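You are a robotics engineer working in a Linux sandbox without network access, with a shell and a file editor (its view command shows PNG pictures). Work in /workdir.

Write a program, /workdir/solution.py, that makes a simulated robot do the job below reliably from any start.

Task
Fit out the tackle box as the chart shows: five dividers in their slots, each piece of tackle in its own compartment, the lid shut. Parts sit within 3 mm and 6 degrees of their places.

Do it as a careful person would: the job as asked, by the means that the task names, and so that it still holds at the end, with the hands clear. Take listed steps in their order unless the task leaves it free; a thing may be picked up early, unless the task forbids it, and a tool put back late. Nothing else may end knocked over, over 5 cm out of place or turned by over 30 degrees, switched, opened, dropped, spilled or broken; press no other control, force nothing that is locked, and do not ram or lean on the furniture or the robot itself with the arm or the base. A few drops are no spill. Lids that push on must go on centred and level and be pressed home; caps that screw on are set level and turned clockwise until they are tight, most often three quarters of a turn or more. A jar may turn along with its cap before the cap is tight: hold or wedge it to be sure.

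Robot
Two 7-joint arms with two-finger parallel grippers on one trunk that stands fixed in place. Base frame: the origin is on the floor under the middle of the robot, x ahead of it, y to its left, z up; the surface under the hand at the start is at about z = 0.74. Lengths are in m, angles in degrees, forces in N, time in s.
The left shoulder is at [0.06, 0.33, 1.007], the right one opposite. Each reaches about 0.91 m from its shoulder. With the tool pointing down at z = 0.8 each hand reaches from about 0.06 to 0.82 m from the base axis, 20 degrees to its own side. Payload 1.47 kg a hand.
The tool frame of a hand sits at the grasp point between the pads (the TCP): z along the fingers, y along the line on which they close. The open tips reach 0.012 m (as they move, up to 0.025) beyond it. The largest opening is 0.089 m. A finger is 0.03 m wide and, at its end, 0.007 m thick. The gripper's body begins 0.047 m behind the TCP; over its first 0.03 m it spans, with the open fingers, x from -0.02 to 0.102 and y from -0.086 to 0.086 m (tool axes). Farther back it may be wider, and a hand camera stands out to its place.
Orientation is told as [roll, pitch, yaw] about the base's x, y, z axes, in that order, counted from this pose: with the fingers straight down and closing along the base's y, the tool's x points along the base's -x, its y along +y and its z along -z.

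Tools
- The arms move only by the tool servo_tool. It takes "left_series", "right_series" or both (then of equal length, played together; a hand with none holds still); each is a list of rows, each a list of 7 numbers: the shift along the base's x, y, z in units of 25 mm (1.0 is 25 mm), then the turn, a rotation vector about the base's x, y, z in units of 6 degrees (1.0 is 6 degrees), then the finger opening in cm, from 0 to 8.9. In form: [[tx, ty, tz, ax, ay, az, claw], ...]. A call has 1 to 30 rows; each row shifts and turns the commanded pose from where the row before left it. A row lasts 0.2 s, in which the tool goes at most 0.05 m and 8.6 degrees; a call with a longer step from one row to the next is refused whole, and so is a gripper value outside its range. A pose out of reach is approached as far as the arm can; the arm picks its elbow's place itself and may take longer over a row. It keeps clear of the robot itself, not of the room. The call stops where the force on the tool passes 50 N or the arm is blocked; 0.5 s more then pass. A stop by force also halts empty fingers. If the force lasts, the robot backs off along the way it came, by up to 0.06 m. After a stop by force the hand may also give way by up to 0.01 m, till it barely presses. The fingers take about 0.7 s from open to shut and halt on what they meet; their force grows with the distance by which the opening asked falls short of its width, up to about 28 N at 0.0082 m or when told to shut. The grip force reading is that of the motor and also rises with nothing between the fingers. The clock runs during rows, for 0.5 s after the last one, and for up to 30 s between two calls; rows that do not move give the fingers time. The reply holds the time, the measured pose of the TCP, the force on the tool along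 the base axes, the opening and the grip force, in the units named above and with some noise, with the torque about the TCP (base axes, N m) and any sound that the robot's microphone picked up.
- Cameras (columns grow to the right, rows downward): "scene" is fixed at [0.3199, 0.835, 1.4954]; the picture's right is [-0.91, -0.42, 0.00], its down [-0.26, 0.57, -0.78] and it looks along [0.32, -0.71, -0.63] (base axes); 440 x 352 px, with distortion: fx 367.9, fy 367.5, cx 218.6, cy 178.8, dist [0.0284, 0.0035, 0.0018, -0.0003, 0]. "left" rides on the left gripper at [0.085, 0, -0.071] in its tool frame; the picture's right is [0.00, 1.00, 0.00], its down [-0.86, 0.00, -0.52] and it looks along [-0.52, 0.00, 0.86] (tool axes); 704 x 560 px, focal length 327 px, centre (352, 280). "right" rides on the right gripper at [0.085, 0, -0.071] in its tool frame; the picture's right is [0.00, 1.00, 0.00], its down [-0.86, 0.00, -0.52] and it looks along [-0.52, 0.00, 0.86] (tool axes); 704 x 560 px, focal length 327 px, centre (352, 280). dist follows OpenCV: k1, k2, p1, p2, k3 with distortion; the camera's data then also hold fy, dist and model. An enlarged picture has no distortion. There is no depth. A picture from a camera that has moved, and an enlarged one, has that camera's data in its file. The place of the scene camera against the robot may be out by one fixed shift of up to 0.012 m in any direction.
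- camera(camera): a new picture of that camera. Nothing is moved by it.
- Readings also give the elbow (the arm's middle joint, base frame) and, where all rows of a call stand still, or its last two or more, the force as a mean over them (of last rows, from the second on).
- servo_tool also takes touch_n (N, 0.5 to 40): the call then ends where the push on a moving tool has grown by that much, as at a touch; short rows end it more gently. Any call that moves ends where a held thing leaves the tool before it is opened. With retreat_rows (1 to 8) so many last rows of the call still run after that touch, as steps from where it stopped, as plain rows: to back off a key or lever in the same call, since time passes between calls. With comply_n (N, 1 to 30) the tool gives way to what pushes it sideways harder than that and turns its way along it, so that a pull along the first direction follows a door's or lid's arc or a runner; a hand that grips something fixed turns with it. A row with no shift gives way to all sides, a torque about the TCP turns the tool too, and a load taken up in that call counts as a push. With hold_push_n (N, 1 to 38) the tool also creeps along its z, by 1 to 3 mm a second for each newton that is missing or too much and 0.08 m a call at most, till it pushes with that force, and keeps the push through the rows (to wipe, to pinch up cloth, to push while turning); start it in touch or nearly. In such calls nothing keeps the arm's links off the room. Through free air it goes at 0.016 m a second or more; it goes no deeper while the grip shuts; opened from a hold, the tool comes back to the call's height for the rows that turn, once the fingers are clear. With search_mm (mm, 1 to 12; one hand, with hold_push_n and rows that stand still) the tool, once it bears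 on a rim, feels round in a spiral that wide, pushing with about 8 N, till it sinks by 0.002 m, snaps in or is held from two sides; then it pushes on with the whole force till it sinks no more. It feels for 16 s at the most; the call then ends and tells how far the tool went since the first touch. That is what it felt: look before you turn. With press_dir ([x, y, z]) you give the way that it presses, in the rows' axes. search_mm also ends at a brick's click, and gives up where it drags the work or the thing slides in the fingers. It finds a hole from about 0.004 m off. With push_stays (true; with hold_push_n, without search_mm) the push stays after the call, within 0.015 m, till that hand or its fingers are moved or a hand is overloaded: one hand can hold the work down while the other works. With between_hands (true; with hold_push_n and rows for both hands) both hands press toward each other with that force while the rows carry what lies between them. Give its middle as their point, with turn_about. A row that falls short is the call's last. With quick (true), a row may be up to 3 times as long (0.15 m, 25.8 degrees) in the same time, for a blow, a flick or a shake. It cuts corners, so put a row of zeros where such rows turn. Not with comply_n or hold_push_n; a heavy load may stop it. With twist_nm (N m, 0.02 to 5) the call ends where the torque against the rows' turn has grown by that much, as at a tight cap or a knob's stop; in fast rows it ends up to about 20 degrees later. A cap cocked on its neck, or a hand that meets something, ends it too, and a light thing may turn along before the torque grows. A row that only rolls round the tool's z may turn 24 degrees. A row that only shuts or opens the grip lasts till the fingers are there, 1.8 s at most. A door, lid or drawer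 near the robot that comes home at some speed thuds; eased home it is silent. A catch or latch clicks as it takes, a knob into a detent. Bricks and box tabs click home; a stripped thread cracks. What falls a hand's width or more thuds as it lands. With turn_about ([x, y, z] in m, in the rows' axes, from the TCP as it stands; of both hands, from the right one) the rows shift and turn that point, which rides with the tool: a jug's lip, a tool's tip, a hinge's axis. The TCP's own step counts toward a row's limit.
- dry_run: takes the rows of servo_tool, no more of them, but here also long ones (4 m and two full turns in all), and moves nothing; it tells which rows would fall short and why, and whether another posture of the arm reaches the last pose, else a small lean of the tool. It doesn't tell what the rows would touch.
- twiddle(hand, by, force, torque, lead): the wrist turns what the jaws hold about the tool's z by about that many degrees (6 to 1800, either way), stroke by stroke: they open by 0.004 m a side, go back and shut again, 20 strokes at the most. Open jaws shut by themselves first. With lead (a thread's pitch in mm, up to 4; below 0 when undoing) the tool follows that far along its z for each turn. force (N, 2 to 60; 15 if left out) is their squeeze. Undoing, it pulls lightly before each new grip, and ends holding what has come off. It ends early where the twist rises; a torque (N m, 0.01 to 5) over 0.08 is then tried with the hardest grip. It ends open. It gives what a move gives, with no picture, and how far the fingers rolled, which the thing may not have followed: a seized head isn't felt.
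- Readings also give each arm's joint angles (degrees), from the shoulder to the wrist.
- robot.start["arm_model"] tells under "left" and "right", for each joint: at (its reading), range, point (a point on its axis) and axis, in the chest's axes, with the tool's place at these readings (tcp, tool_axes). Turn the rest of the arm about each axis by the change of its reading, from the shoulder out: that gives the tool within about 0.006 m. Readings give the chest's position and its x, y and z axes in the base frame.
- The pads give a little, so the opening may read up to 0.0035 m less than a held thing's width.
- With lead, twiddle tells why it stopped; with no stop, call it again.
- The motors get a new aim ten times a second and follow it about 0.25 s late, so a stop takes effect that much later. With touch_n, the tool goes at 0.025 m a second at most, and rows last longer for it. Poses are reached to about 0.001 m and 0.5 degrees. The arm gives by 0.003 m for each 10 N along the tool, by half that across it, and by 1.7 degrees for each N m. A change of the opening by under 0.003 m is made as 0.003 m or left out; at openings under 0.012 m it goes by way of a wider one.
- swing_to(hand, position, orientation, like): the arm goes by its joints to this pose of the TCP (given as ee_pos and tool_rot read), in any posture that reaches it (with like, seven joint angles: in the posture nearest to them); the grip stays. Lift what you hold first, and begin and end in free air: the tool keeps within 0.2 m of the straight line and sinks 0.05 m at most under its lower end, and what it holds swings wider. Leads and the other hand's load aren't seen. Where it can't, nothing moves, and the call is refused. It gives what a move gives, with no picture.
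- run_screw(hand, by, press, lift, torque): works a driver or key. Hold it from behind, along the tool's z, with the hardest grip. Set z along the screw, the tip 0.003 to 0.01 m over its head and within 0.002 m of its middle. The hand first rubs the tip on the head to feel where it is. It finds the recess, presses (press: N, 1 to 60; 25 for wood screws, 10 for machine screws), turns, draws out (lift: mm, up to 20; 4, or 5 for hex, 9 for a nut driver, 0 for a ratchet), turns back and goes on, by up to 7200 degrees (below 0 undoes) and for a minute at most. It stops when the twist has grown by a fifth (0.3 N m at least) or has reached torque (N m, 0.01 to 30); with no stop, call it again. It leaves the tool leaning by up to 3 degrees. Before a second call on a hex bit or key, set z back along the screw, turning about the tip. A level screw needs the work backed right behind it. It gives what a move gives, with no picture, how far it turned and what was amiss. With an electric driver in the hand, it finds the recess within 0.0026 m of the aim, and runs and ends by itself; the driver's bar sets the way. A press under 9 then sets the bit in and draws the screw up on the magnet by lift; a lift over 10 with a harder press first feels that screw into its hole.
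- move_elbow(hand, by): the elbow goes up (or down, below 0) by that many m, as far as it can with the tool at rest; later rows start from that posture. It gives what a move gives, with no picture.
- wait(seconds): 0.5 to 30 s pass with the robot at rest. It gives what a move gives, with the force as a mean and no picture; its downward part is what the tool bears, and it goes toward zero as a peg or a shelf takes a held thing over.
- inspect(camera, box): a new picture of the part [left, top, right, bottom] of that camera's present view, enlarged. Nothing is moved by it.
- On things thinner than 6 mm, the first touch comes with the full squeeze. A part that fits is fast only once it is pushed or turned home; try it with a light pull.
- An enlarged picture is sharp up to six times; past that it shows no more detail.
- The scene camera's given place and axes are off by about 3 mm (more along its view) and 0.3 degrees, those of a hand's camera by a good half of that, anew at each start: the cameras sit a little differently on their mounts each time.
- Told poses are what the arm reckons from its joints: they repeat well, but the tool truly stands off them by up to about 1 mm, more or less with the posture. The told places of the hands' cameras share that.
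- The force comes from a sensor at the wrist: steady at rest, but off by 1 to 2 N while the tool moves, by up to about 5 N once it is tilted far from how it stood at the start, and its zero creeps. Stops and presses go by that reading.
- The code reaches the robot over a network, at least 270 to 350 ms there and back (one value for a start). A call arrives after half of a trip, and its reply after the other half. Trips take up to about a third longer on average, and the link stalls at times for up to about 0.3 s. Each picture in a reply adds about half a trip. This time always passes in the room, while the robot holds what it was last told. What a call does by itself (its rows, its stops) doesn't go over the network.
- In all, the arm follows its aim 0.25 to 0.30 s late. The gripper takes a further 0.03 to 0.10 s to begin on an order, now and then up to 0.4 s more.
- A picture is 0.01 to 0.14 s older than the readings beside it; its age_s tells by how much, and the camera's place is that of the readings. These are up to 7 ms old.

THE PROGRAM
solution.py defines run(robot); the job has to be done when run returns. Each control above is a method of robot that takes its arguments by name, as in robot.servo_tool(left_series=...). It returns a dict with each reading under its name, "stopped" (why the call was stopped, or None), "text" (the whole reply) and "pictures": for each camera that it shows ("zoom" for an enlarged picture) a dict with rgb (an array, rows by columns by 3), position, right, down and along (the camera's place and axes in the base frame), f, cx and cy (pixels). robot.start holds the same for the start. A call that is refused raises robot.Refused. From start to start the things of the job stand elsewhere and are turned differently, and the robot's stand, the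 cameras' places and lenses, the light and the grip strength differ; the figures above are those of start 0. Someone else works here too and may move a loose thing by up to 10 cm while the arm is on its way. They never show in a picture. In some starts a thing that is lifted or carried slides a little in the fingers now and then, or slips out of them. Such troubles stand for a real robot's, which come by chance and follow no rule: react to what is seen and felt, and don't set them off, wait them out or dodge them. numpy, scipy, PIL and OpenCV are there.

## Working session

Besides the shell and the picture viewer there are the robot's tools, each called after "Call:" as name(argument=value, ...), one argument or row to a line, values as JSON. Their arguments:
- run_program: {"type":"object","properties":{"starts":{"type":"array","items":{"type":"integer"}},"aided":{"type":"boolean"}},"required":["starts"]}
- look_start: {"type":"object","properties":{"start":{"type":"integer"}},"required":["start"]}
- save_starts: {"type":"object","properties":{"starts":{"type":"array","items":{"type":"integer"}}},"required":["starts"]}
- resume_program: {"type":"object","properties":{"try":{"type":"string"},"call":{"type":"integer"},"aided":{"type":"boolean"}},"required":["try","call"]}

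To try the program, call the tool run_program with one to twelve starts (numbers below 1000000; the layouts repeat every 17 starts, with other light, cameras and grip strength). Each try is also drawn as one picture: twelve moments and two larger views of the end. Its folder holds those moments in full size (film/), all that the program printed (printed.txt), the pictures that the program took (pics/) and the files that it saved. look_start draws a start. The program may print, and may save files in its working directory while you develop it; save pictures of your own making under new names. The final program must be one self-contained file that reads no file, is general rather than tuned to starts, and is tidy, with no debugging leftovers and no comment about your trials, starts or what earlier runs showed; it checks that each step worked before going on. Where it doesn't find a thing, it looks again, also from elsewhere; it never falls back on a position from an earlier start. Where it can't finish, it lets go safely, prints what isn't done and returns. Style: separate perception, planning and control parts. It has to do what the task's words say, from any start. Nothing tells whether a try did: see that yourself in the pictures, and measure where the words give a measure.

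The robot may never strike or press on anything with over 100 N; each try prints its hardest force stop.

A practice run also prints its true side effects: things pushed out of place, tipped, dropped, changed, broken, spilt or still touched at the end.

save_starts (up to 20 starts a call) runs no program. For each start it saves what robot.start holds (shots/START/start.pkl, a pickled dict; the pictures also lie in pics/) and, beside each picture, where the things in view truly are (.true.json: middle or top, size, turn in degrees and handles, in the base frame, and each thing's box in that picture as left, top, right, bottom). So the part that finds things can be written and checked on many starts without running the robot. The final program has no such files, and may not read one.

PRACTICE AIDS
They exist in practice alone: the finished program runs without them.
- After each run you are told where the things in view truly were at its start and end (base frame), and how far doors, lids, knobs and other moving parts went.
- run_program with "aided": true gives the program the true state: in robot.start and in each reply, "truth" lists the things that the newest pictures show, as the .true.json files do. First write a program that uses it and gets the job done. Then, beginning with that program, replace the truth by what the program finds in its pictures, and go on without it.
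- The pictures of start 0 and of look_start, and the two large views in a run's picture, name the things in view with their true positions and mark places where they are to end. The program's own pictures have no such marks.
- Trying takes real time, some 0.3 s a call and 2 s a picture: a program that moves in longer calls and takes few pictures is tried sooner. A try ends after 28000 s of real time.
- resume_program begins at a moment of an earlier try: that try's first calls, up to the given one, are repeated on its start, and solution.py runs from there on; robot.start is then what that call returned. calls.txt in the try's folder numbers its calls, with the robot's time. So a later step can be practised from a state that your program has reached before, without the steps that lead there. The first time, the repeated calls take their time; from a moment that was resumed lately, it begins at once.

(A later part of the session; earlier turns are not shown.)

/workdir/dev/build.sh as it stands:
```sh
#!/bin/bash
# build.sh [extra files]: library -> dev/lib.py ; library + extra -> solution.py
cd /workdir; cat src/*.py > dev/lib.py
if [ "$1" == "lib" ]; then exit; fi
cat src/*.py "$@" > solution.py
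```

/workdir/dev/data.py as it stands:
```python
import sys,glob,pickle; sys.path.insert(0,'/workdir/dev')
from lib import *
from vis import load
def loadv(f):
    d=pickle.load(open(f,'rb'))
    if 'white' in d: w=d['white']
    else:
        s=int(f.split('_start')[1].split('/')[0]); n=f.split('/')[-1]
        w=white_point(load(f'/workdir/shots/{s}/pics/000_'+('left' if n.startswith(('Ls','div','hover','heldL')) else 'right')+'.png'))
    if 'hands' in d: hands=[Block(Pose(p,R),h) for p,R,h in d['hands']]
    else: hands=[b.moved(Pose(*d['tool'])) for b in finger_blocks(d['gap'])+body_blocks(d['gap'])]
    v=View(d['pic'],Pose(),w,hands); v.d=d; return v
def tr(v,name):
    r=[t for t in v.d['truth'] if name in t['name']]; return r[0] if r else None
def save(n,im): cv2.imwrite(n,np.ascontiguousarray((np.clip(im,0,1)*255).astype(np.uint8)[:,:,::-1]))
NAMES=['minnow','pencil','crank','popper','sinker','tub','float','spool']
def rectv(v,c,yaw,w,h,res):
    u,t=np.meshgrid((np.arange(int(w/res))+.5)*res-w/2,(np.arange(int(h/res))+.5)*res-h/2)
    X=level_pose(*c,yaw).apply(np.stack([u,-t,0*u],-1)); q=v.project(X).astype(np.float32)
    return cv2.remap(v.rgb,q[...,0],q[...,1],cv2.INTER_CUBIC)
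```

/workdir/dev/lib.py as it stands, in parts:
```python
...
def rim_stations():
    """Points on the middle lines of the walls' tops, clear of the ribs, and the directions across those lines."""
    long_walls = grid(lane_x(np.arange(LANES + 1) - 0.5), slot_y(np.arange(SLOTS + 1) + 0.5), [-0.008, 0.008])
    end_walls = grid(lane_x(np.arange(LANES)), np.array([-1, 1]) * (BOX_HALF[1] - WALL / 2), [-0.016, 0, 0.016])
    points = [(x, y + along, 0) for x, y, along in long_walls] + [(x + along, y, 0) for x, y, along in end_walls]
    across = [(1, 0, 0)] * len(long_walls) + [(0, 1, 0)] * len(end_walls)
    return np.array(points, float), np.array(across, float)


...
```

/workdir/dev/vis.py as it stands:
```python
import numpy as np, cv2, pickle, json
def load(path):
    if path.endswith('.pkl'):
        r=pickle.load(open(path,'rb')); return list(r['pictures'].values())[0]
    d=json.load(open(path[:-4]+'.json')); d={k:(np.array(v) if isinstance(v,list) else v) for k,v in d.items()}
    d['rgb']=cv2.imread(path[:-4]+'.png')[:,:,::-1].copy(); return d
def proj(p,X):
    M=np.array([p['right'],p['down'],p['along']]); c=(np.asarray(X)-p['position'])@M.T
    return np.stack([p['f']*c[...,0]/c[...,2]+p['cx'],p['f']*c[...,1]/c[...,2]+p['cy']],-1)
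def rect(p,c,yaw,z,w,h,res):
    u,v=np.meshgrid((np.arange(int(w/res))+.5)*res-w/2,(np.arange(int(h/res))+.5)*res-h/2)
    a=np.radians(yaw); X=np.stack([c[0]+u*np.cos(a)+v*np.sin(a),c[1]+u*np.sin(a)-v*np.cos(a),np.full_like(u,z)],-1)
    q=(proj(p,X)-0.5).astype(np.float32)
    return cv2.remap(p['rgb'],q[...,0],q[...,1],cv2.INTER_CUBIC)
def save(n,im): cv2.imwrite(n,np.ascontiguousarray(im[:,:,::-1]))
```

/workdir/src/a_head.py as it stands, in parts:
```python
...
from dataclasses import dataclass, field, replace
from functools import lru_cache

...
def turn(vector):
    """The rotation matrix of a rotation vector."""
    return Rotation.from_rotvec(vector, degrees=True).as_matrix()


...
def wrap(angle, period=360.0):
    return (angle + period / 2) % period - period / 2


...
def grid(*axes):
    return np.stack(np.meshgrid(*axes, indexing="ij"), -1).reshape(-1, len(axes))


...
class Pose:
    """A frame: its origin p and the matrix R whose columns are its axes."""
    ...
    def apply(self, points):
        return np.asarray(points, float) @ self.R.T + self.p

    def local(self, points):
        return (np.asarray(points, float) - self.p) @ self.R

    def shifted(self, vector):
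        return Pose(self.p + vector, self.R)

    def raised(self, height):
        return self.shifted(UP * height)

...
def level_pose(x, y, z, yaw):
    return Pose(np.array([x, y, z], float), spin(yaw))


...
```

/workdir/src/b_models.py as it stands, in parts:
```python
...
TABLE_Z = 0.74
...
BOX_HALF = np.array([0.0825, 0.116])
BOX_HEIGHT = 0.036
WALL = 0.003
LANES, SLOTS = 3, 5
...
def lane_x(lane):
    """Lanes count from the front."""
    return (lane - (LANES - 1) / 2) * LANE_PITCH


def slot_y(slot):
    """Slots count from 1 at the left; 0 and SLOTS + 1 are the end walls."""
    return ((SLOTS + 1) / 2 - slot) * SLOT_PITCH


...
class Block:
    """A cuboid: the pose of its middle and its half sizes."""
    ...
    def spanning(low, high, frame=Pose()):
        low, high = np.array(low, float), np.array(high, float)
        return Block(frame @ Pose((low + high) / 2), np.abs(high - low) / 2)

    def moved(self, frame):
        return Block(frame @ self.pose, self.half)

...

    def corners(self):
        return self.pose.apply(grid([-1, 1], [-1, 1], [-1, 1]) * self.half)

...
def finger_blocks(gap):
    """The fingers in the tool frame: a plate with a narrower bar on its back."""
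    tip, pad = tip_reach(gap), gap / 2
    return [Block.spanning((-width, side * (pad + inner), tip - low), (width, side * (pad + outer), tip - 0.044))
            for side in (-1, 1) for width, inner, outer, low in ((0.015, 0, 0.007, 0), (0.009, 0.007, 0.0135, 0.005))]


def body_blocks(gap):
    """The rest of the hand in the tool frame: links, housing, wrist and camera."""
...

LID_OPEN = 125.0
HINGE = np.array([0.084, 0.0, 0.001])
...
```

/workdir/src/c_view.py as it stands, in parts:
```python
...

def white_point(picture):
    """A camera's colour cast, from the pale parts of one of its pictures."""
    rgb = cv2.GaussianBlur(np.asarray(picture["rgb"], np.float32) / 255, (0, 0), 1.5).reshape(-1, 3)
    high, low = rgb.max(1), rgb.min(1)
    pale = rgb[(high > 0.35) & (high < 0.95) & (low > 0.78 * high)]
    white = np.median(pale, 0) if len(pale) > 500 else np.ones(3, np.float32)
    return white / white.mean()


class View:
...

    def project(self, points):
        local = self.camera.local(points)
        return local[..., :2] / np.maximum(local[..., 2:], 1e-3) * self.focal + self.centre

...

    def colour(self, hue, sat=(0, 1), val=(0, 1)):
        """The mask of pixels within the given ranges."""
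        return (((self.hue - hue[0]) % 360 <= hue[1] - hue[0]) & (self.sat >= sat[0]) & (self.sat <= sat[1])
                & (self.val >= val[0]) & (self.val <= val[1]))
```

View /workdir/dev/a.png

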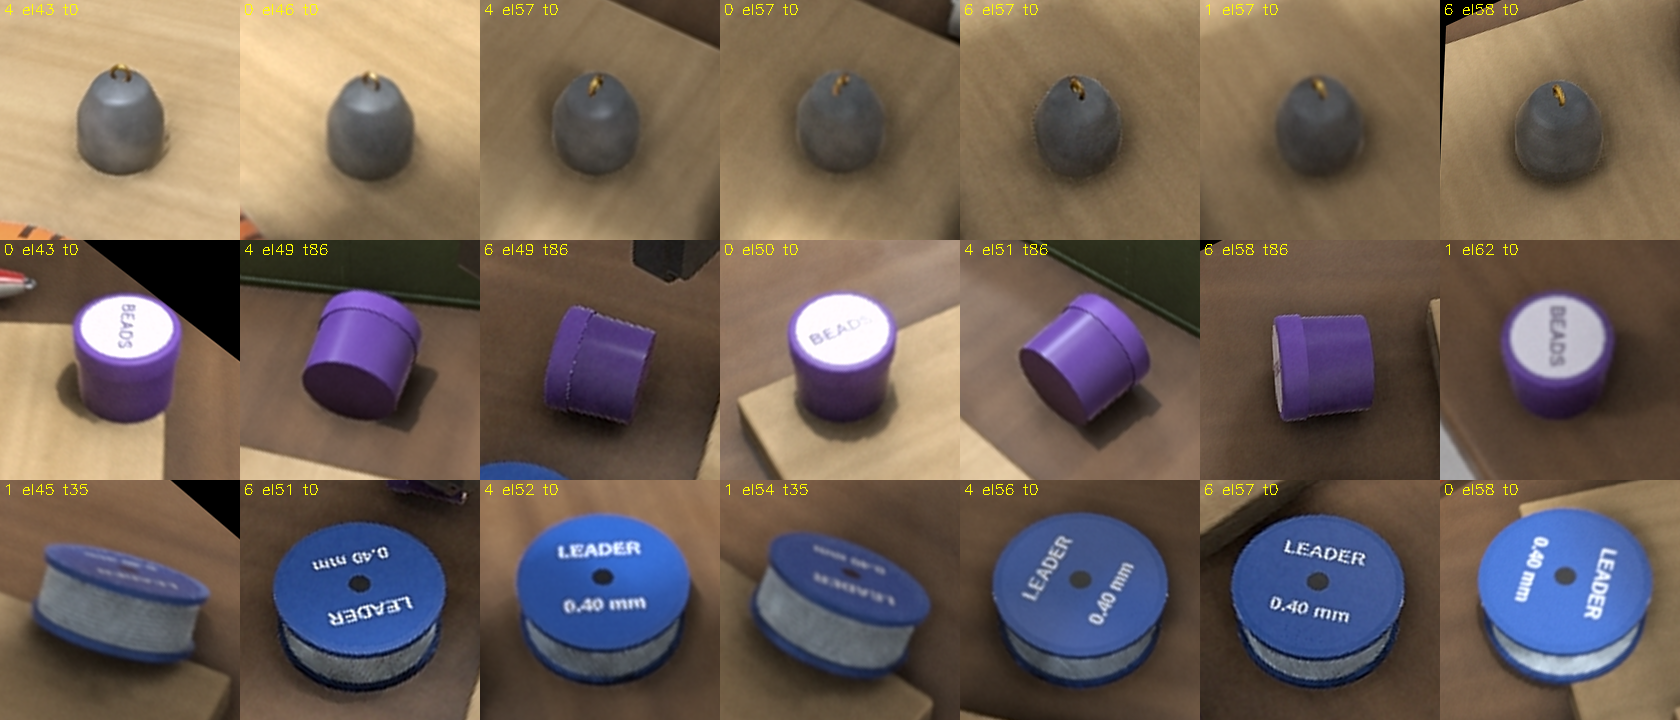

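```bash
cd /workdir; python - <<'E'
s=open('src/b_models.py').read()
s=s.replace('''    def corners(self):''','''    def entry(self, origin, rays):
        """After how many of its lengths each ray from the origin enters the block; infinite where it misses."""
        start, along = self.pose.local(origin), rays @ self.pose.R + 1e-12
        first, second = (-self.half - start) / along, (self.half - start) / along
        near, far = np.minimum(first, second).max(-1), np.maximum(first, second).min(-1)
        return np.where((near <= far) & (near > 0), near, np.inf)

    def grown(self, margin):
        return Block(self.pose, self.half + margin)

    def corners(self):''')
s=s.replace('''LID_OPEN = 125.0''','''def hand_blocks(tool, gap):
    return [block.moved(tool) for block in finger_blocks(gap) + body_blocks(gap)]


def wall_blocks(box):
    """The box's floor and walls."""
    x, y = BOX_HALF
    spans = [((-x, -y, -BOX_HEIGHT), (x, y, WALL - BOX_HEIGHT))]
    spans += [((middle - WALL / 2, -y, -BOX_HEIGHT), (middle + WALL / 2, y, 0))
              for middle in lane_x(np.arange(LANES + 1) - 0.5)]
    spans += [((-x, side * y, -BOX_HEIGHT), (x, side * (y - WALL), 0)) for side in (-1, 1)]
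    return [Block.spanning(low, high, box) for low, high in spans]


def rib_blocks(box):
    """The pairs of ribs that form the slots."""
    return [Block(box @ Pose(np.array([x, y, -BOX_HEIGHT / 2 - 0.001])), np.array([0.0045, 0.004, BOX_HEIGHT / 2]))
            .moved(Pose()) for x, y in grid(lane_x(np.arange(LANES + 1) - 0.5), slot_y(np.arange(1, SLOTS + 1)))]


LID_OPEN = 125.0''').replace("\n            .moved(Pose()) for x, y","\n            for x, y")
s+='''
def spindle(profile, flatness=1.0):
    """Points on a body along x, from its half widths in mm at places along it."""
    angles = np.linspace(0, 2 * np.pi, 16, endpoint=False)
    return np.array([(x, width * np.cos(angle), flatness * width * np.sin(angle))
                     for x, width in profile.items() for angle in angles]) / 1000


def drum(profile):
    """Points on a body round z, from its radii in mm at heights along it."""
    angles = np.linspace(0, 2 * np.pi, 32, endpoint=False)
    return np.array([(radius * np.cos(angle), radius * np.sin(angle), z)
                     for z, radius in profile.items() for angle in angles]) / 1000


def slab(*size):
    return grid([-1, 1], [-1, 1], [-1, 1]) * size / 2000


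def lure(profile):
    return spindle(profile, 8 / max(profile.values()))


@dataclass(frozen=True, eq=False)
class Kind:
    """A kind of thing: its convex parts, and the ranges of hue, saturation and value of its own colour.

    A long thing has x toward its head or its white stem, a round one z along its axis, a plate y through its faces.
    """
    name: str
    form: str
    parts: tuple
    colour: tuple
    pale_parts: bool = True
    waist: float = 0.0

    @cached_property
    def points(self):
        return np.concatenate(self.parts)

    @cached_property
    def half(self):
        return np.abs(self.points).max(0)

    def blocks(self, pose):
        return [Block.spanning(part.min(0), part.max(0), pose) for part in self.parts]


MINNOW = Kind("minnow", "long", (lure({45: 2, 38: 6, 30: 8.8, 20: 10.3, 10: 10.5, 0: 10, -10: 8.8, -20: 7, -45: 2}),),
              ((100, 150), (0.3, 1), (0.12, 1)), waist=0.008)
PENCIL = Kind("pencil", "long", (lure({46: 2.5, 38: 5.5, 28: 8, 15: 9.8, 0: 10.5, -12: 10.5, -24: 9.3, -35: 6.3,
                                       -46: 2}),), ((300, 345), (0.16, 1), (0.15, 1)), waist=-0.003)
CRANK = Kind("crank", "long", (lure({27: 2, 23: 7.5, 17: 10.8, 10: 12.3, 3: 12.5, -6: 11, -15: 7.5, -27: 2}),),
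             ((19, 31), (0.62, 1), (0.2, 1)), waist=0.004)
POPPER = Kind("popper", "long", (lure({40: 11, 10: 11.5, 0: 11, -10: 9.3, -20: 7, -40: 2.3}),),
              ((347, 369), (0.42, 1), (0.12, 1)), waist=0.005)
FLOAT = Kind("float", "long", (spindle({27: 1.3, 10: 4.8, -2: 7.5, -10: 8.5, -15: 8.5, -22: 6, -26: 2}),
                               spindle({50: 1.3, 20: 1.3}), spindle({-20: 2, -50: 2})),
             ((8, 20), (0.62, 1), (0.2, 1)), waist=-0.006)
SINKER = Kind("sinker", "round", (drum({-11.5: 10.3, -9.5: 11.3, -3: 10.3, 4: 7.5, 8.5: 3}),),
              ((0, 360), (0, 0.17), (0.1, 0.62)), pale_parts=False)
TUB = Kind("bead tub", "round", (drum({-11: 12, 5.5: 12}), drum({5.5: 13, 11: 13})), ((240, 290), (0.3, 1), (0.08, 1)))
SPOOL = Kind("leader spool", "round", (drum({-8: 21, 8: 21}),), ((200, 235), (0.35, 1), (0.1, 1)))
TACKLE = (MINNOW, PENCIL, CRANK, POPPER, SINKER, TUB, FLOAT, SPOOL)

DIVIDER = Kind("divider", "plate", (slab(50, 3, 31),), ((32, 50), (0.66, 1), (0.12, 1)), pale_parts=False)
LIGHT_WOOD = ((30, 45), (0.15, 1), (0.15, 1))
BOARD = Kind("tackle board", "board", (slab(220, 230, 12),), LIGHT_WOOD, pale_parts=False)
RACK = Kind("divider rack", "board", (slab(100, 200, 12),), LIGHT_WOOD, pale_parts=False)
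BOARD_Z = TABLE_Z + 2 * BOARD.half[2]

'''
open('src/b_models.py','w').write(s)
s=open('src/a_head.py').read().replace("import lru_cache","import cached_property, lru_cache")
s=s.replace('''    def raised(self''','''    def turned(self, vector):
        """Turned about its own origin by a rotation vector given in the base's axes."""
        return Pose(self.p, turn(vector) @ self.R)

    def raised(self''')
open('src/a_head.py','w').write(s)
s=open('src/c_view.py').read()
s=s.replace('''    def colour(self''','''    def hidden(self, pixels, depth, blocks=()):
        """Which pixels lie outside the picture, or show a hand or one of the blocks nearer than the depth."""
        rays, size = self.rays(pixels), np.array(self.val.shape[::-1])
        result = ((pixels < 2) | (pixels > size - 3)).any(-1)
        for block in [*self.hands, *blocks]:
            result |= block.grown(0.0015).entry(self.camera.p, rays) < depth
        return result

    def depth(self, point):
        return self.camera.local(point)[..., 2]

    def colour(self''')
open('src/c_view.py','w').write(s)
E
cat > src/e_things.py <<'E'

# ---- Loose things ----------------------------------------------------------------------------------------------------

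@dataclass(frozen=True, eq=False)
class Sighting:
    """Where a thing was seen, and how well its outline there matches the pictures (0 to 1)."""
    kind: Kind
    pose: Pose
    match: float


def outlines(view, kind, pose):
    """The convex outline of each of the thing's parts in the picture."""
    pixels = [view.project(pose.apply(part)) for part in kind.parts]
    return [part[cv2.convexHull(part.astype(np.float32), returnPoints=False)[:, 0]] for part in pixels]


def outline_distance(view, kind, pose, pixels):
    """How far, in mm, the pixels lie outside the thing's outline."""
    distances = []
    for corners in outlines(view, kind, pose):
        normals = (np.roll(corners, -1, 0) - corners) @ [[0, -1], [1, 0]]
        normals /= np.linalg.norm(normals, axis=1, keepdims=True) + 1e-9
        distances.append((pixels @ normals.T - (corners * normals).sum(1)).max(1))
    return np.min(distances, 0) * 1000 * view.depth(pose.p) / view.focal


def drawn(view, kind, pose, margin=0.0):
    """The mask of the pixels that the thing, grown by a margin, would cover."""
    mask, width = np.zeros(view.val.shape, np.uint8), round(2 * margin * view.focal / max(view.depth(pose.p), 0.03))
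    for corners in outlines(view, kind, pose):
        corners = np.round(np.clip(corners, -4000, 4000) * 8).astype(np.int32)
        cv2.fillConvexPoly(mask, corners, 1, shift=3)
        if width > 1:
            cv2.polylines(mask, [corners], True, 1, width, shift=3)
    return mask > 0


def disc(pixels):
    return cv2.getStructuringElement(cv2.MORPH_ELLIPSE, (2 * int(max(pixels, 1)) + 1,) * 2)


def patches(view, kind, scale):
    """The labelled patches of the picture that could show such a thing, at a scale in pixels per mm."""
    own = cv2.morphologyEx(view.colour(*kind.colour).astype(np.uint8), cv2.MORPH_OPEN, np.ones((2, 2)))
    mask = own.copy()
    if kind.pale_parts:
        mask |= view.colour((0, 360), (0, 0.16), (0.3, 1)) & (cv2.dilate(own, disc(2)) >= 0)
    if kind is CRANK:
        mask |= view.colour((19, 60), (0.6, 1), (0.2, 1))
    return own > 0, cv2.morphologyEx(mask, cv2.MORPH_CLOSE, disc(1.2 * scale)) > 0


def silhouette(view, kind, pose, reach):
    """The mask of what shows of the thing within reach of where it is expected."""
    own, mask = patches(view, kind, view.focal / max(view.depth(pose.p), 0.03) / 1000)
    _, labels = cv2.connectedComponents((mask & drawn(view, kind, pose, reach)).astype(np.uint8))
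    votes = np.bincount(labels[own & drawn(view, kind, pose, reach / 2)], minlength=2)
    votes[0] = 0
    return np.isin(labels, np.flatnonzero(votes > 0.05 * votes.max()))


def border(view, kind, pose, reach, blocks):
    """Up to some 120 pixels on the true border of the thing's silhouette."""
    contours, _ = cv2.findContours(silhouette(view, kind, pose, reach).astype(np.uint8), cv2.RETR_EXTERNAL,
                                   cv2.CHAIN_APPROX_NONE)
    pixels = np.concatenate([np.zeros((0, 1, 2), int), *contours])[:, 0]
    inner = cv2.erode(drawn(view, kind, pose, reach).astype(np.uint8), disc(1))
    pixels = pixels[inner[pixels[:, 1], pixels[:, 0]] > 0][::len(pixels) // 120 + 1].astype(float)
    return pixels[~view.hidden(pixels, farthest(view, kind, pose), blocks)]


def farthest(view, kind, pose):
    return view.depth(pose.p) + min(kind.half[1:].max(), 0.01)


def overlap(view, kind, pose, blocks):
    """The areas that the thing's outline and its silhouette have in common, cover together, and would cover in all."""
    model, seen = drawn(view, kind, pose), silhouette(view, kind, pose, 0.008)
    if kind.pale_parts:
        seen = ndimage.binary_fill_holes(seen)
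    rows, columns = np.nonzero(model | seen)
    stride = len(rows) // 1500 + 1
    rows, columns = rows[::stride], columns[::stride]
    shown = ~view.hidden(np.column_stack([columns, rows]).astype(float), farthest(view, kind, pose), blocks)
    whole = max(cv2.contourArea(corners.astype(np.float32)) for corners in outlines(view, kind, pose))
    return np.array([((model & seen)[rows, columns] & shown).sum(), shown.sum(), whole / stride]) / max(whole / stride, 1)


def fit_thing(views, kind, guess, slack, blocks=(), reaches=(0.012, 0.004)):
    """The pose near a guess whose outline fits the views; slack is how far off the guess may be, in mm and degrees."""
    def pose(v):
        return guess @ Pose(v[:3] / 1000, turn(v[3:]))

    def misfit(v):
        distances = [outline_distance(view, kind, pose(v), pixels) for view, pixels in zip(views, borders)]
        return np.concatenate([soft * np.arcsinh(np.concatenate(distances) / soft), 2 * v / slack])

    values = np.zeros(6)
    for reach in reaches:
        borders, soft = [border(view, kind, pose(values), reach, blocks) for view in views], 125 * reach
        if sum(map(len, borders)) < 12:
            return Sighting(kind, guess, 0.0)
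        values = least_squares(lambda v: misfit(v - 100), values + 100, method="lm", diff_step=1e-4, xtol=1e-5,
                               ftol=1e-3, max_nfev=150).x - 100
    areas = np.array([overlap(view, kind, pose(values), blocks) for view in views])
    return Sighting(kind, pose(values), float(areas[:, 0].sum() / max(areas[:, 1].sum(), 0.25)))
E
dev/build.sh lib
cat > dev/t_fit.py <<'E'
import sys,time; sys.path.insert(0,'dev')
from data import *
K=dict(zip(NAMES,(MINNOW,PENCIL,CRANK,POPPER,SINKER,TUB,FLOAT,SPOOL)))
def draw(v,kind,pose,reach=0.004,size=0.06,px=200):
    im=(np.clip(v.rgb,0,1)*255).astype(np.uint8).copy(); q=v.project(pose.p); r=size*v.focal/v.depth(pose.p); k=px/2/r
    M=np.array([[k,0,px/2-k*q[0]],[0,k,px/2-k*q[1]]]); im=cv2.warpAffine(im,M,(px,px),flags=cv2.INTER_CUBIC)
    for o in outlines(v,kind,pose): cv2.polylines(im,[np.round((o*k+M[:,2])*8).astype(np.int32)],True,(0,255,255),1,cv2.LINE_AA,3)
    for p in border(v,kind,pose,reach,()): cv2.circle(im,tuple(np.round(p*k+M[:,2]).astype(int).tolist()),0,(255,0,0),2)
    return im
if __name__=='__main__':
  rows=[]
  for s in (0,1,4,6):
    row=[]
    for n,kind in K.items():
        V=[loadv(f) for f in sorted(glob.glob(f'runs/007_start{s}/{n}[01].pkl'))]; t=tr(V[0],n); c=np.array(t['centre'])
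        g=level_pose(*c,t['yaw']+(0 if n=='float' else 180))
        if n=='tub' and t['tilt']>45: continue
        t0=time.time(); r=fit_thing(V,kind,g.shifted([0.003,-0.002,0.003]).turned([0,0,5]),np.array([20,20,8,15,15,30.]))
        print(s,n,((r.pose.p-c)*1000).round(1),'yaw',round(wrap(r.pose.yaw-g.yaw),1),'tilt',round(np.degrees(np.arccos(r.pose.R[2,2]))),t['tilt'],'m',round(r.match,2),'%.2fs'%(time.time()-t0))
        row.append(np.vstack([draw(v,kind,r.pose,size=max(kind.half)*1.2+0.005) for v in (V+V)[:2]]))
    rows.append(np.hstack((row+[row[0]*0]*8)[:8]))
  save('dev/a.png',np.vstack(rows)/255)
E
python dev/t_fit.py
```

```text
0 minnow [ 0.9 -0.9 -0.7] yaw -1.2 tilt 35 134 m 0.79 0.10s
0 pencil [ 0.5 -1.1  0.9] yaw 0.3 tilt 9 0 m 0.87 0.09s
0 crank [ 0.4 -1.4 -0.6] yaw 1.1 tilt 8 0 m 0.87 0.13s
0 popper [ 0.6 -0.2  2.4] yaw 0.1 tilt 11 0 m 0.88 0.09s
0 sinker [-0.9 -1.4  1.9] yaw 10.6 tilt 20 0 m 0.75 0.07s
0 tub [ 0.1  0.5 -0.7] yaw 7.0 tilt 9 0 m 0.88 0.11s
0 float [-3.   4.4  5. ] yaw -0.2 tilt 8 19 m 0.74 0.13s
0 spool [ 0.2 -0.9  1.7] yaw 5.6 tilt 1 0 m 0.96 0.10s
1 minnow [-0.5 -1.4  2.3] yaw 1.3 tilt 55 0 m 0.78 0.10s
1 pencil [-1.6  0.1  1.7] yaw 0.8 tilt 42 0 m 0.88 0.09s
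1 crank [-1.5 -2.   2.5] yaw 2.1 tilt 38 0 m 0.85 0.12s
1 popper [-0.3  0.8  0.6] yaw -0.0 tilt 4 0 m 0.91 0.14s
1 sinker [-0.8 -0.7  2.5] yaw 3.8 tilt 18 0 m 0.69 0.07s
1 tub [-0.6  1.8 -2.1] yaw 3.8 tilt 11 0 m 0.89 0.12s
1 float [-7.6 -2.   3.2] yaw 0.2 tilt 10 33 m 0.72 0.13s
1 spool [ 0.1 -0.5  2. ] yaw 1.4 tilt 11 35 m 0.94 0.09s
4 minnow [-0.3  0.9  1.7] yaw 0.9 tilt 55 0 m 0.81 0.10s
4 pencil [0.8 1.  1.4] yaw 0.1 tilt 3 0 m 0.93 0.11s
4 crank [ 1.  -0.5 -0.2] yaw 1.7 tilt 9 0 m 0.88 0.13s
4 popper [ 0.5 -0.1  0.5] yaw -0.2 tilt 4 0 m 0.9 0.09s
4 sinker [-1.7 -0.1  1.1] yaw 1.2 tilt 23 0 m 0.72 0.07s
4 float [ 4.  -8.6  1.8] yaw -1.4 tilt 6 19 m 0.75 0.12s
4 spool [-0.2  0.5  2.1] yaw 5.5 tilt 2 0 m 0.96 0.09s
6 minnow [ 0.4 -0.3  0.3] yaw 0.9 tilt 41 0 m 0.78 0.11s
6 pencil [-1.1  1.2  1. ] yaw 1.2 tilt 43 0 m 0.93 0.09s
6 crank [-1.3 -0.5  1.6] yaw 2.9 tilt 37 0 m 0.85 0.12s
6 popper [ 0.1  0.2 -0.6] yaw 0.9 tilt 27 0 m 0.94 0.10s
6 sinker [-0.2  0.6  1.6] yaw 4.4 tilt 18 0 m 0.76 0.07s
6 float [-0.2 10.9  1.1] yaw -1.0 tilt 6 19 m 0.75 0.13s
6 spool [-0.6  0.4 -0.1] yaw 9.6 tilt 2 0 m 0.97 0.10s
```

View /workdir/dev/a.png

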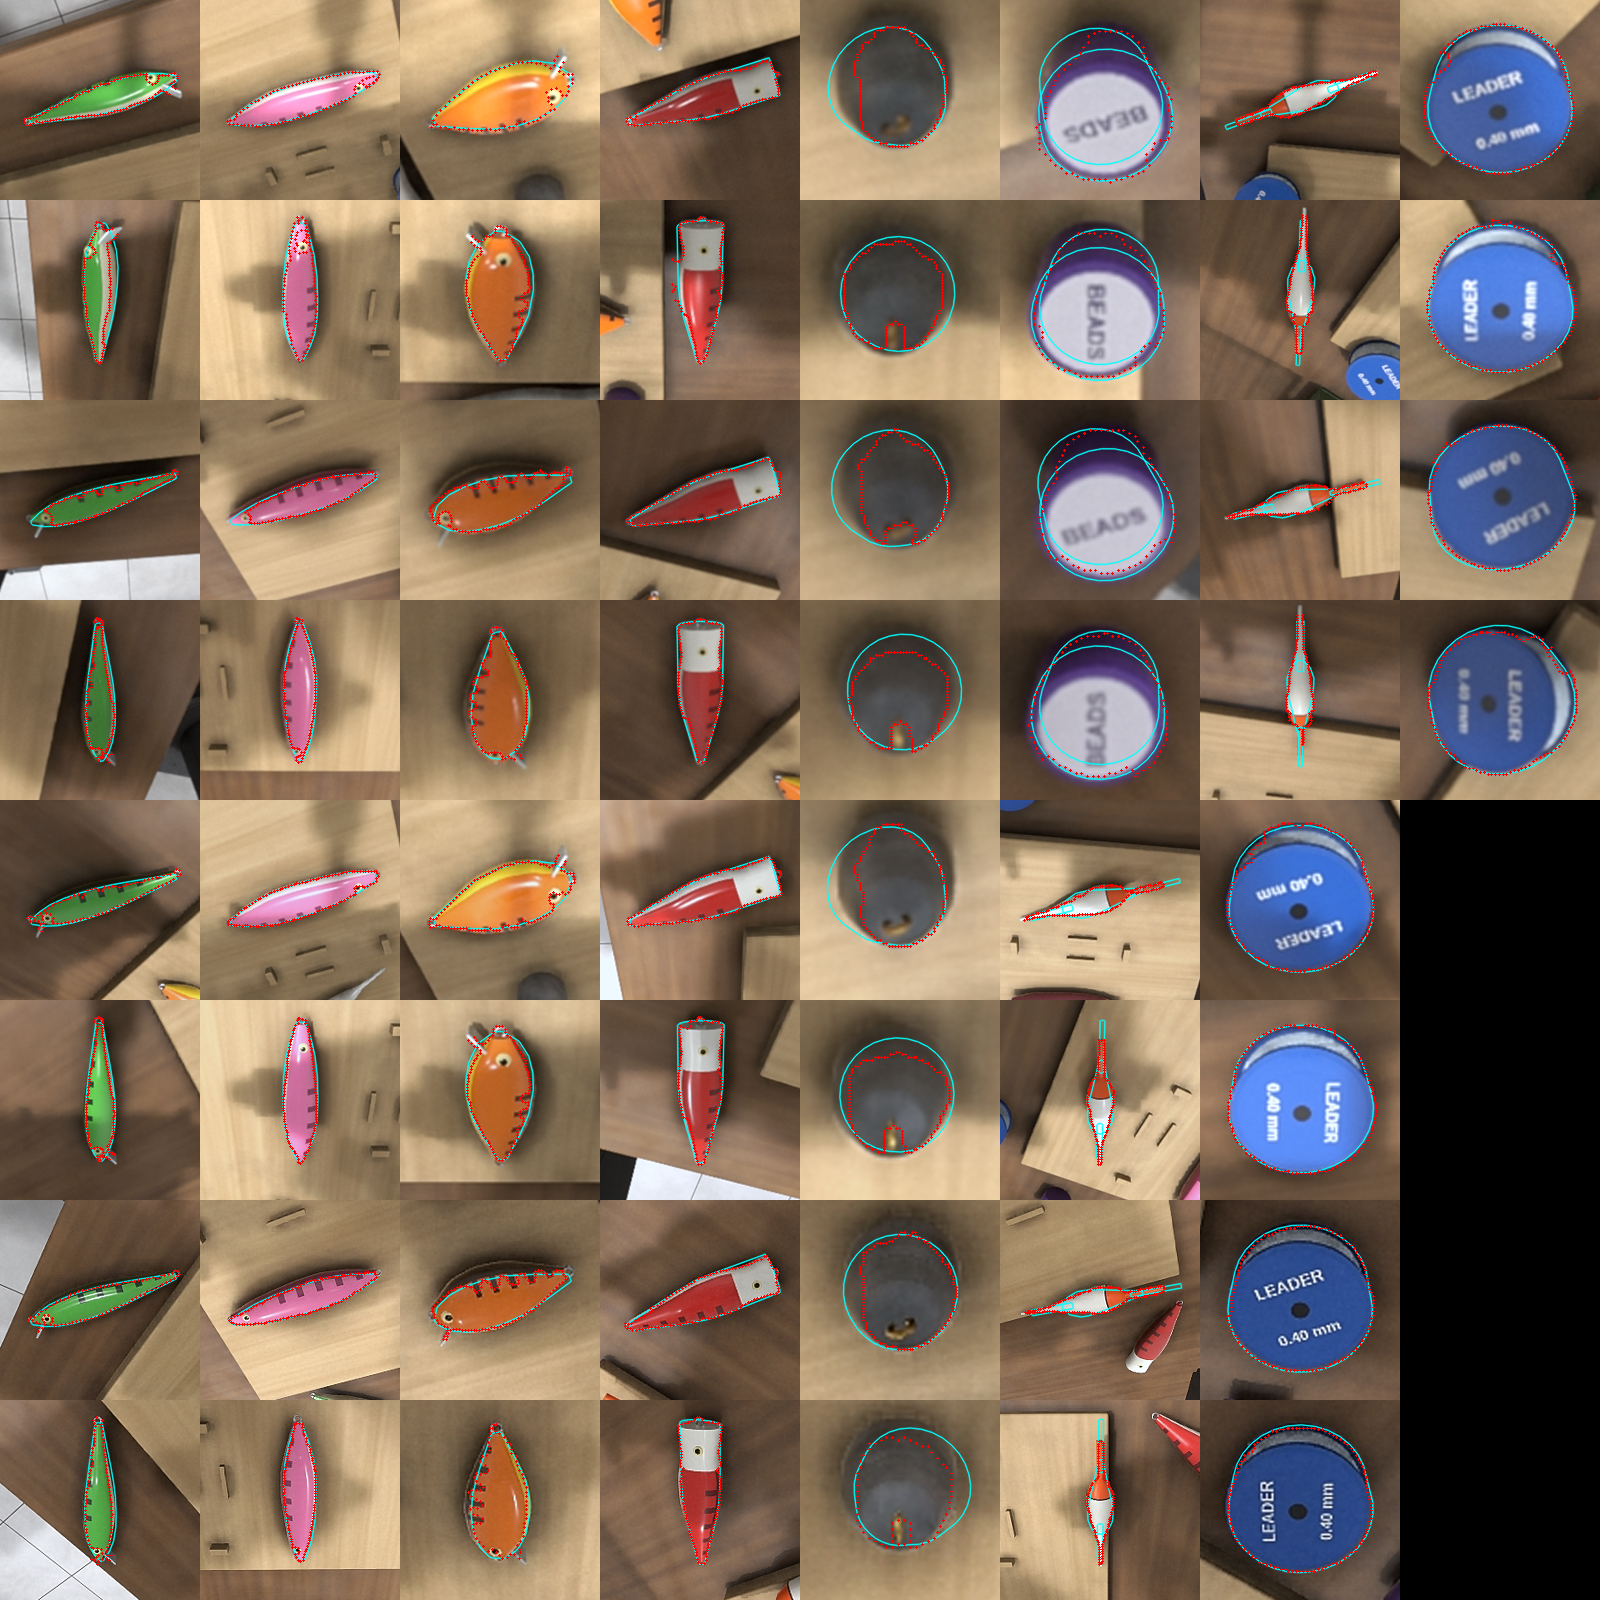

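```bash
cd /workdir; python - <<'E'
import sys; sys.path.insert(0,'dev')
from data import *
rows=[]
for items in (((6,'float1'),(4,'float1'),(0,'float1')),((1,'minnow1'),(4,'minnow1'),(6,'minnow1')),((1,'pencil1'),(1,'crank1'),(4,'popper1'))):
    row=[]
    for s,n in items:
        v=loadv(f'runs/007_start{s}/{n}.pkl'); t=tr(v,n[:-1])
        im=np.ascontiguousarray(rectv(v,t['centre'],t['yaw']+(0 if 'float' in n else 180),0.11,0.036,0.0002).astype(np.float32))
        for x in range(-50,51,10): cv2.line(im,(275+5*x,0),(275+5*x,180),(0,.8,.8) if x else (1,1,0),1)
        for y in (-10,0,10): cv2.line(im,(0,90+5*y),(550,90+5*y),(0,.8,.8),1)
        row.append(im); print(s,n,t['centre'],t['size'],t['tilt'],t['foot_top_z'])
    rows.append(np.hstack(row))
save('dev/a.png',np.vstack(rows))
E
```

```text
6 float1 [0.72, -0.282, 0.76] [0.1, 0.017, 0.018] 19 [0.742, 0.777]
4 float1 [0.589, -0.193, 0.76] [0.1, 0.017, 0.018] 19 [0.742, 0.777]
0 float1 [0.76, -0.193, 0.748] [0.1, 0.017, 0.018] 19 [0.73, 0.765]
1 minnow1 [0.432, -0.373, 0.748] [0.09, 0.021, 0.016] 0 [0.74, 0.756]
4 minnow1 [0.459, -0.401, 0.748] [0.09, 0.021, 0.016] 0 [0.74, 0.756]
6 minnow1 [0.466, -0.295, 0.748] [0.09, 0.021, 0.016] 0 [0.74, 0.756]
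1 pencil1 [0.54, -0.285, 0.76] [0.092, 0.021, 0.016] 0 [0.752, 0.768]
1 crank1 [0.53, -0.404, 0.76] [0.054, 0.025, 0.016] 0 [0.752, 0.768]
4 popper1 [0.381, -0.097, 0.748] [0.08, 0.023, 0.016] 0 [0.74, 0.756]
```

View /workdir/dev/a.png

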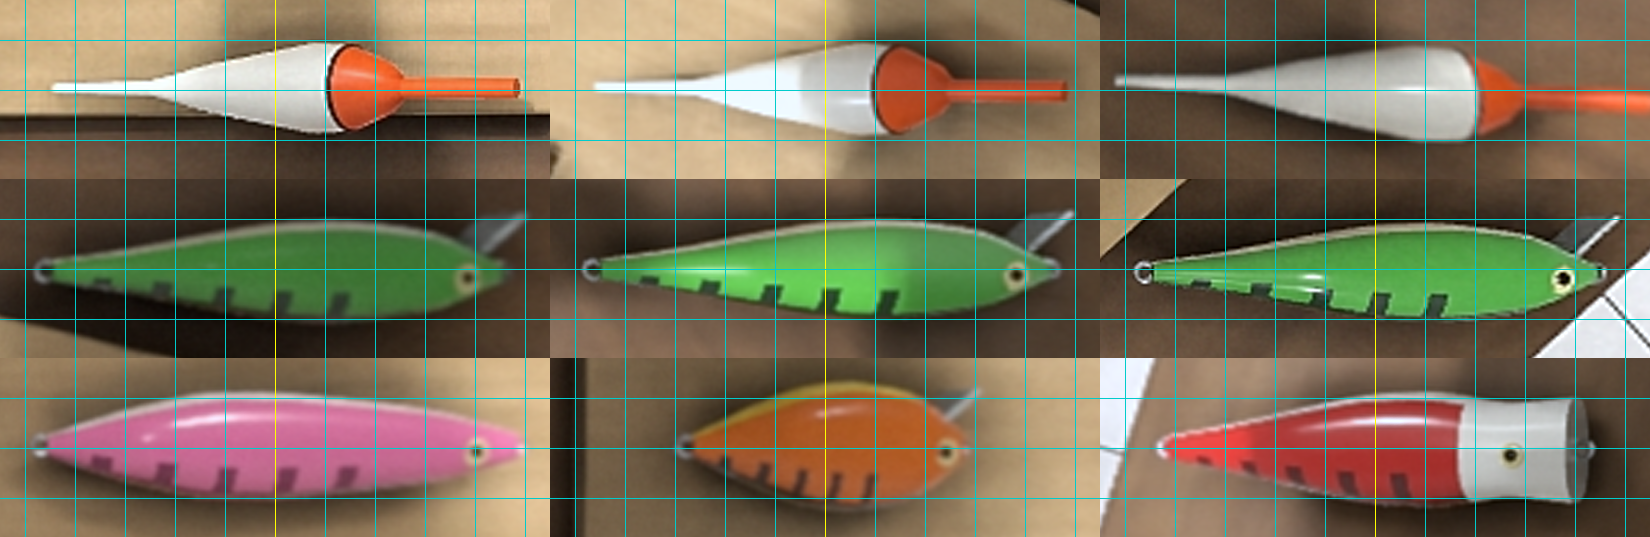

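```bash
cd /workdir; python - <<'E'
s=open('src/e_things.py').read()
a=s.index('def patches'); b=s.index('def border')
s=s[:a]+'''def silhouette(view, kind, pose, reach):
    """The mask of what shows of the thing within reach of where it is expected.

    That is its own colour, and whatever is joined to it and unlike the ground round about.
    """
    near = drawn(view, kind, pose, reach)
    own = near & view.colour(*kind.colour)
    mask = own.copy()
    if kind.mottled:
        ground = np.zeros((TINTS, TINTS), np.float32)
        np.add.at(ground, tuple(view.tint[drawn(view, kind, pose, reach + 0.005) & ~near].T), 1)
        common = cv2.GaussianBlur(ground, (0, 0), 1) > 0.002 * ground.sum()
        mask[near] |= ndimage.distance_transform_edt(~common)[tuple(view.tint[near].T)] > 2.5
    size = view.focal / max(view.depth(pose.p), 0.03) / 1000
    mask = cv2.morphologyEx(mask.astype(np.uint8), cv2.MORPH_OPEN, np.ones((2, 2)), anchor=(0, 0), iterations=0)
    mask = cv2.morphologyEx(cv2.medianBlur(mask, 3), cv2.MORPH_CLOSE, disc(size))
    _, labels = cv2.connectedComponents(mask)
    votes = np.bincount(labels[own & drawn(view, kind, pose, reach / 2)], minlength=2)
    votes[0] = 0
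    return np.isin(labels, np.flatnonzero(votes > 0.05 * votes.max()))


'''+s[b:]
s=s.replace("    mask = cv2.morphologyEx(mask.astype(np.uint8), cv2.MORPH_OPEN, np.ones((2, 2)), anchor=(0, 0), iterations=0)\n","").replace("cv2.medianBlur(mask, 3)","cv2.medianBlur(mask.astype(np.uint8), 3)")
s=s.replace("if kind.pale_parts:\n        seen","if kind.mottled:\n        seen")
open('src/e_things.py','w').write(s)
s=open('src/b_models.py').read()
s=s.replace("pale_parts","mottled").replace("(0.1, 0.62)), mottled=False)","(0.1, 0.62)))")
s=s.replace("{45: 2, 38: 6, 30: 8.8, 20: 10.3, 10: 10.5, 0: 10, -10: 8.8, -20: 7, -45: 2}","{45: 2, 38: 5.5, 30: 8.3, 20: 9.9, 10: 10.2, 0: 9.6, -10: 8.2, -45: 2}")
open('src/b_models.py','w').write(s)
s=open('src/c_view.py').read()
s=s.replace('''    def project(self''','''    @cached_property
    def tint(self):
        """Each pixel's colour, apart from its brightness, as two indices below TINTS."""
        level = np.log(cv2.GaussianBlur(self.rgb, (0, 0), 0.8) + 0.04)
        return np.clip((level[..., [0, 2]] - level[..., [1]]) / 0.03 + TINTS / 2, 0, TINTS - 1).astype(np.uint8)

    def project(self''').replace("def white_point","TINTS = 80\n\n\ndef white_point")
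open('src/c_view.py','w').write(s)
E
sed -i "s/t\['yaw'\]+(0 if n=='float' else 180)/t['yaw']+180/; s/np.array(\[20,20,8,15,15,30.\])/np.array([20,20,8,3 if kind.form=='long' else 10,10,30.])/" dev/t_fit.py; dev/build.sh lib; python dev/t_fit.py
```

```text
0 minnow [-1.1 -1.1  1.3] yaw -1.4 tilt 0 134 m 0.88 0.09s
0 pencil [ 0.4 -0.3  1.1] yaw -0.9 tilt 2 0 m 0.95 0.08s
0 crank [-0.3 -2.1  0.7] yaw 1.6 tilt 2 0 m 0.91 0.08s
0 popper [ 0.6 -1.7 -1.1] yaw -3.2 tilt 4 0 m 0.73 0.09s
0 sinker [ 0.1 -0.5  2. ] yaw 4.5 tilt 9 0 m 0.82 0.09s
0 tub [ 0.7 -0.7  0.3] yaw 4.9 tilt 1 0 m 0.95 0.09s
0 float [ 1.1 -3.5  3.3] yaw -0.4 tilt 9 19 m 0.85 0.11s
0 spool [ 0.  -0.7  1.8] yaw 8.4 tilt 2 0 m 0.95 0.09s
1 minnow [ 1.  -1.6  2.2] yaw -0.1 tilt 1 0 m 0.93 0.09s
1 pencil [-0.2 -0.5  1.1] yaw -0.1 tilt 2 0 m 0.93 0.08s
1 crank [-1.3 -0.7  0. ] yaw 0.6 tilt 3 0 m 0.9 0.09s
1 popper [-0.5  0.4  1.3] yaw 0.2 tilt 1 0 m 0.86 0.08s
1 sinker [-0.1  0.1  2.8] yaw 7.3 tilt 11 0 m 0.78 0.08s
1 tub [-0.1 -0.4  1.8] yaw 6.7 tilt 2 0 m 0.93 0.09s
1 float [-2.1 -2.9  5.4] yaw -3.2 tilt 2 33 m 0.69 0.12s
1 spool [ 1.  -0.6  1.6] yaw 8.1 tilt 13 35 m 0.95 0.08s
4 minnow [-1.4  0.5  1.3] yaw -0.2 tilt 1 0 m 0.91 0.08s
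4 pencil [0.9 1.2 1.2] yaw -0.4 tilt 1 0 m 0.96 0.08s
4 crank [ 0.3 -1.   0.3] yaw 2.5 tilt 1 0 m 0.9 0.08s
4 popper [ 1.4 -0.1 -0.3] yaw -1.3 tilt 2 0 m 0.73 0.08s
4 sinker [-0.9  0.9  1.1] yaw 2.7 tilt 11 0 m 0.74 0.10s
4 float [ 0.8 -1.3  1.2] yaw -0.5 tilt 5 19 m 0.86 0.09s
4 spool [-0.2  0.3  2.4] yaw 5.3 tilt 3 0 m 0.96 0.09s
6 minnow [-0.4  0.7  0.8] yaw 0.1 tilt 1 0 m 0.94 0.08s
6 pencil [0.2 0.5 0.2] yaw 0.3 tilt 1 0 m 0.95 0.08s
6 crank [-1.   0.4 -1.7] yaw 0.6 tilt 4 0 m 0.88 0.08s
6 popper [ 0.1  0.1 -1.3] yaw 0.3 tilt 3 0 m 0.9 0.08s
6 sinker [0.  0.3 2.3] yaw 4.7 tilt 7 0 m 0.83 0.08s
6 float [-0.3  0.5 -0.5] yaw -0.3 tilt 7 19 m 0.89 0.09s
6 spool [0.3 0.5 0.2] yaw 2.4 tilt 1 0 m 0.99 0.08s
```

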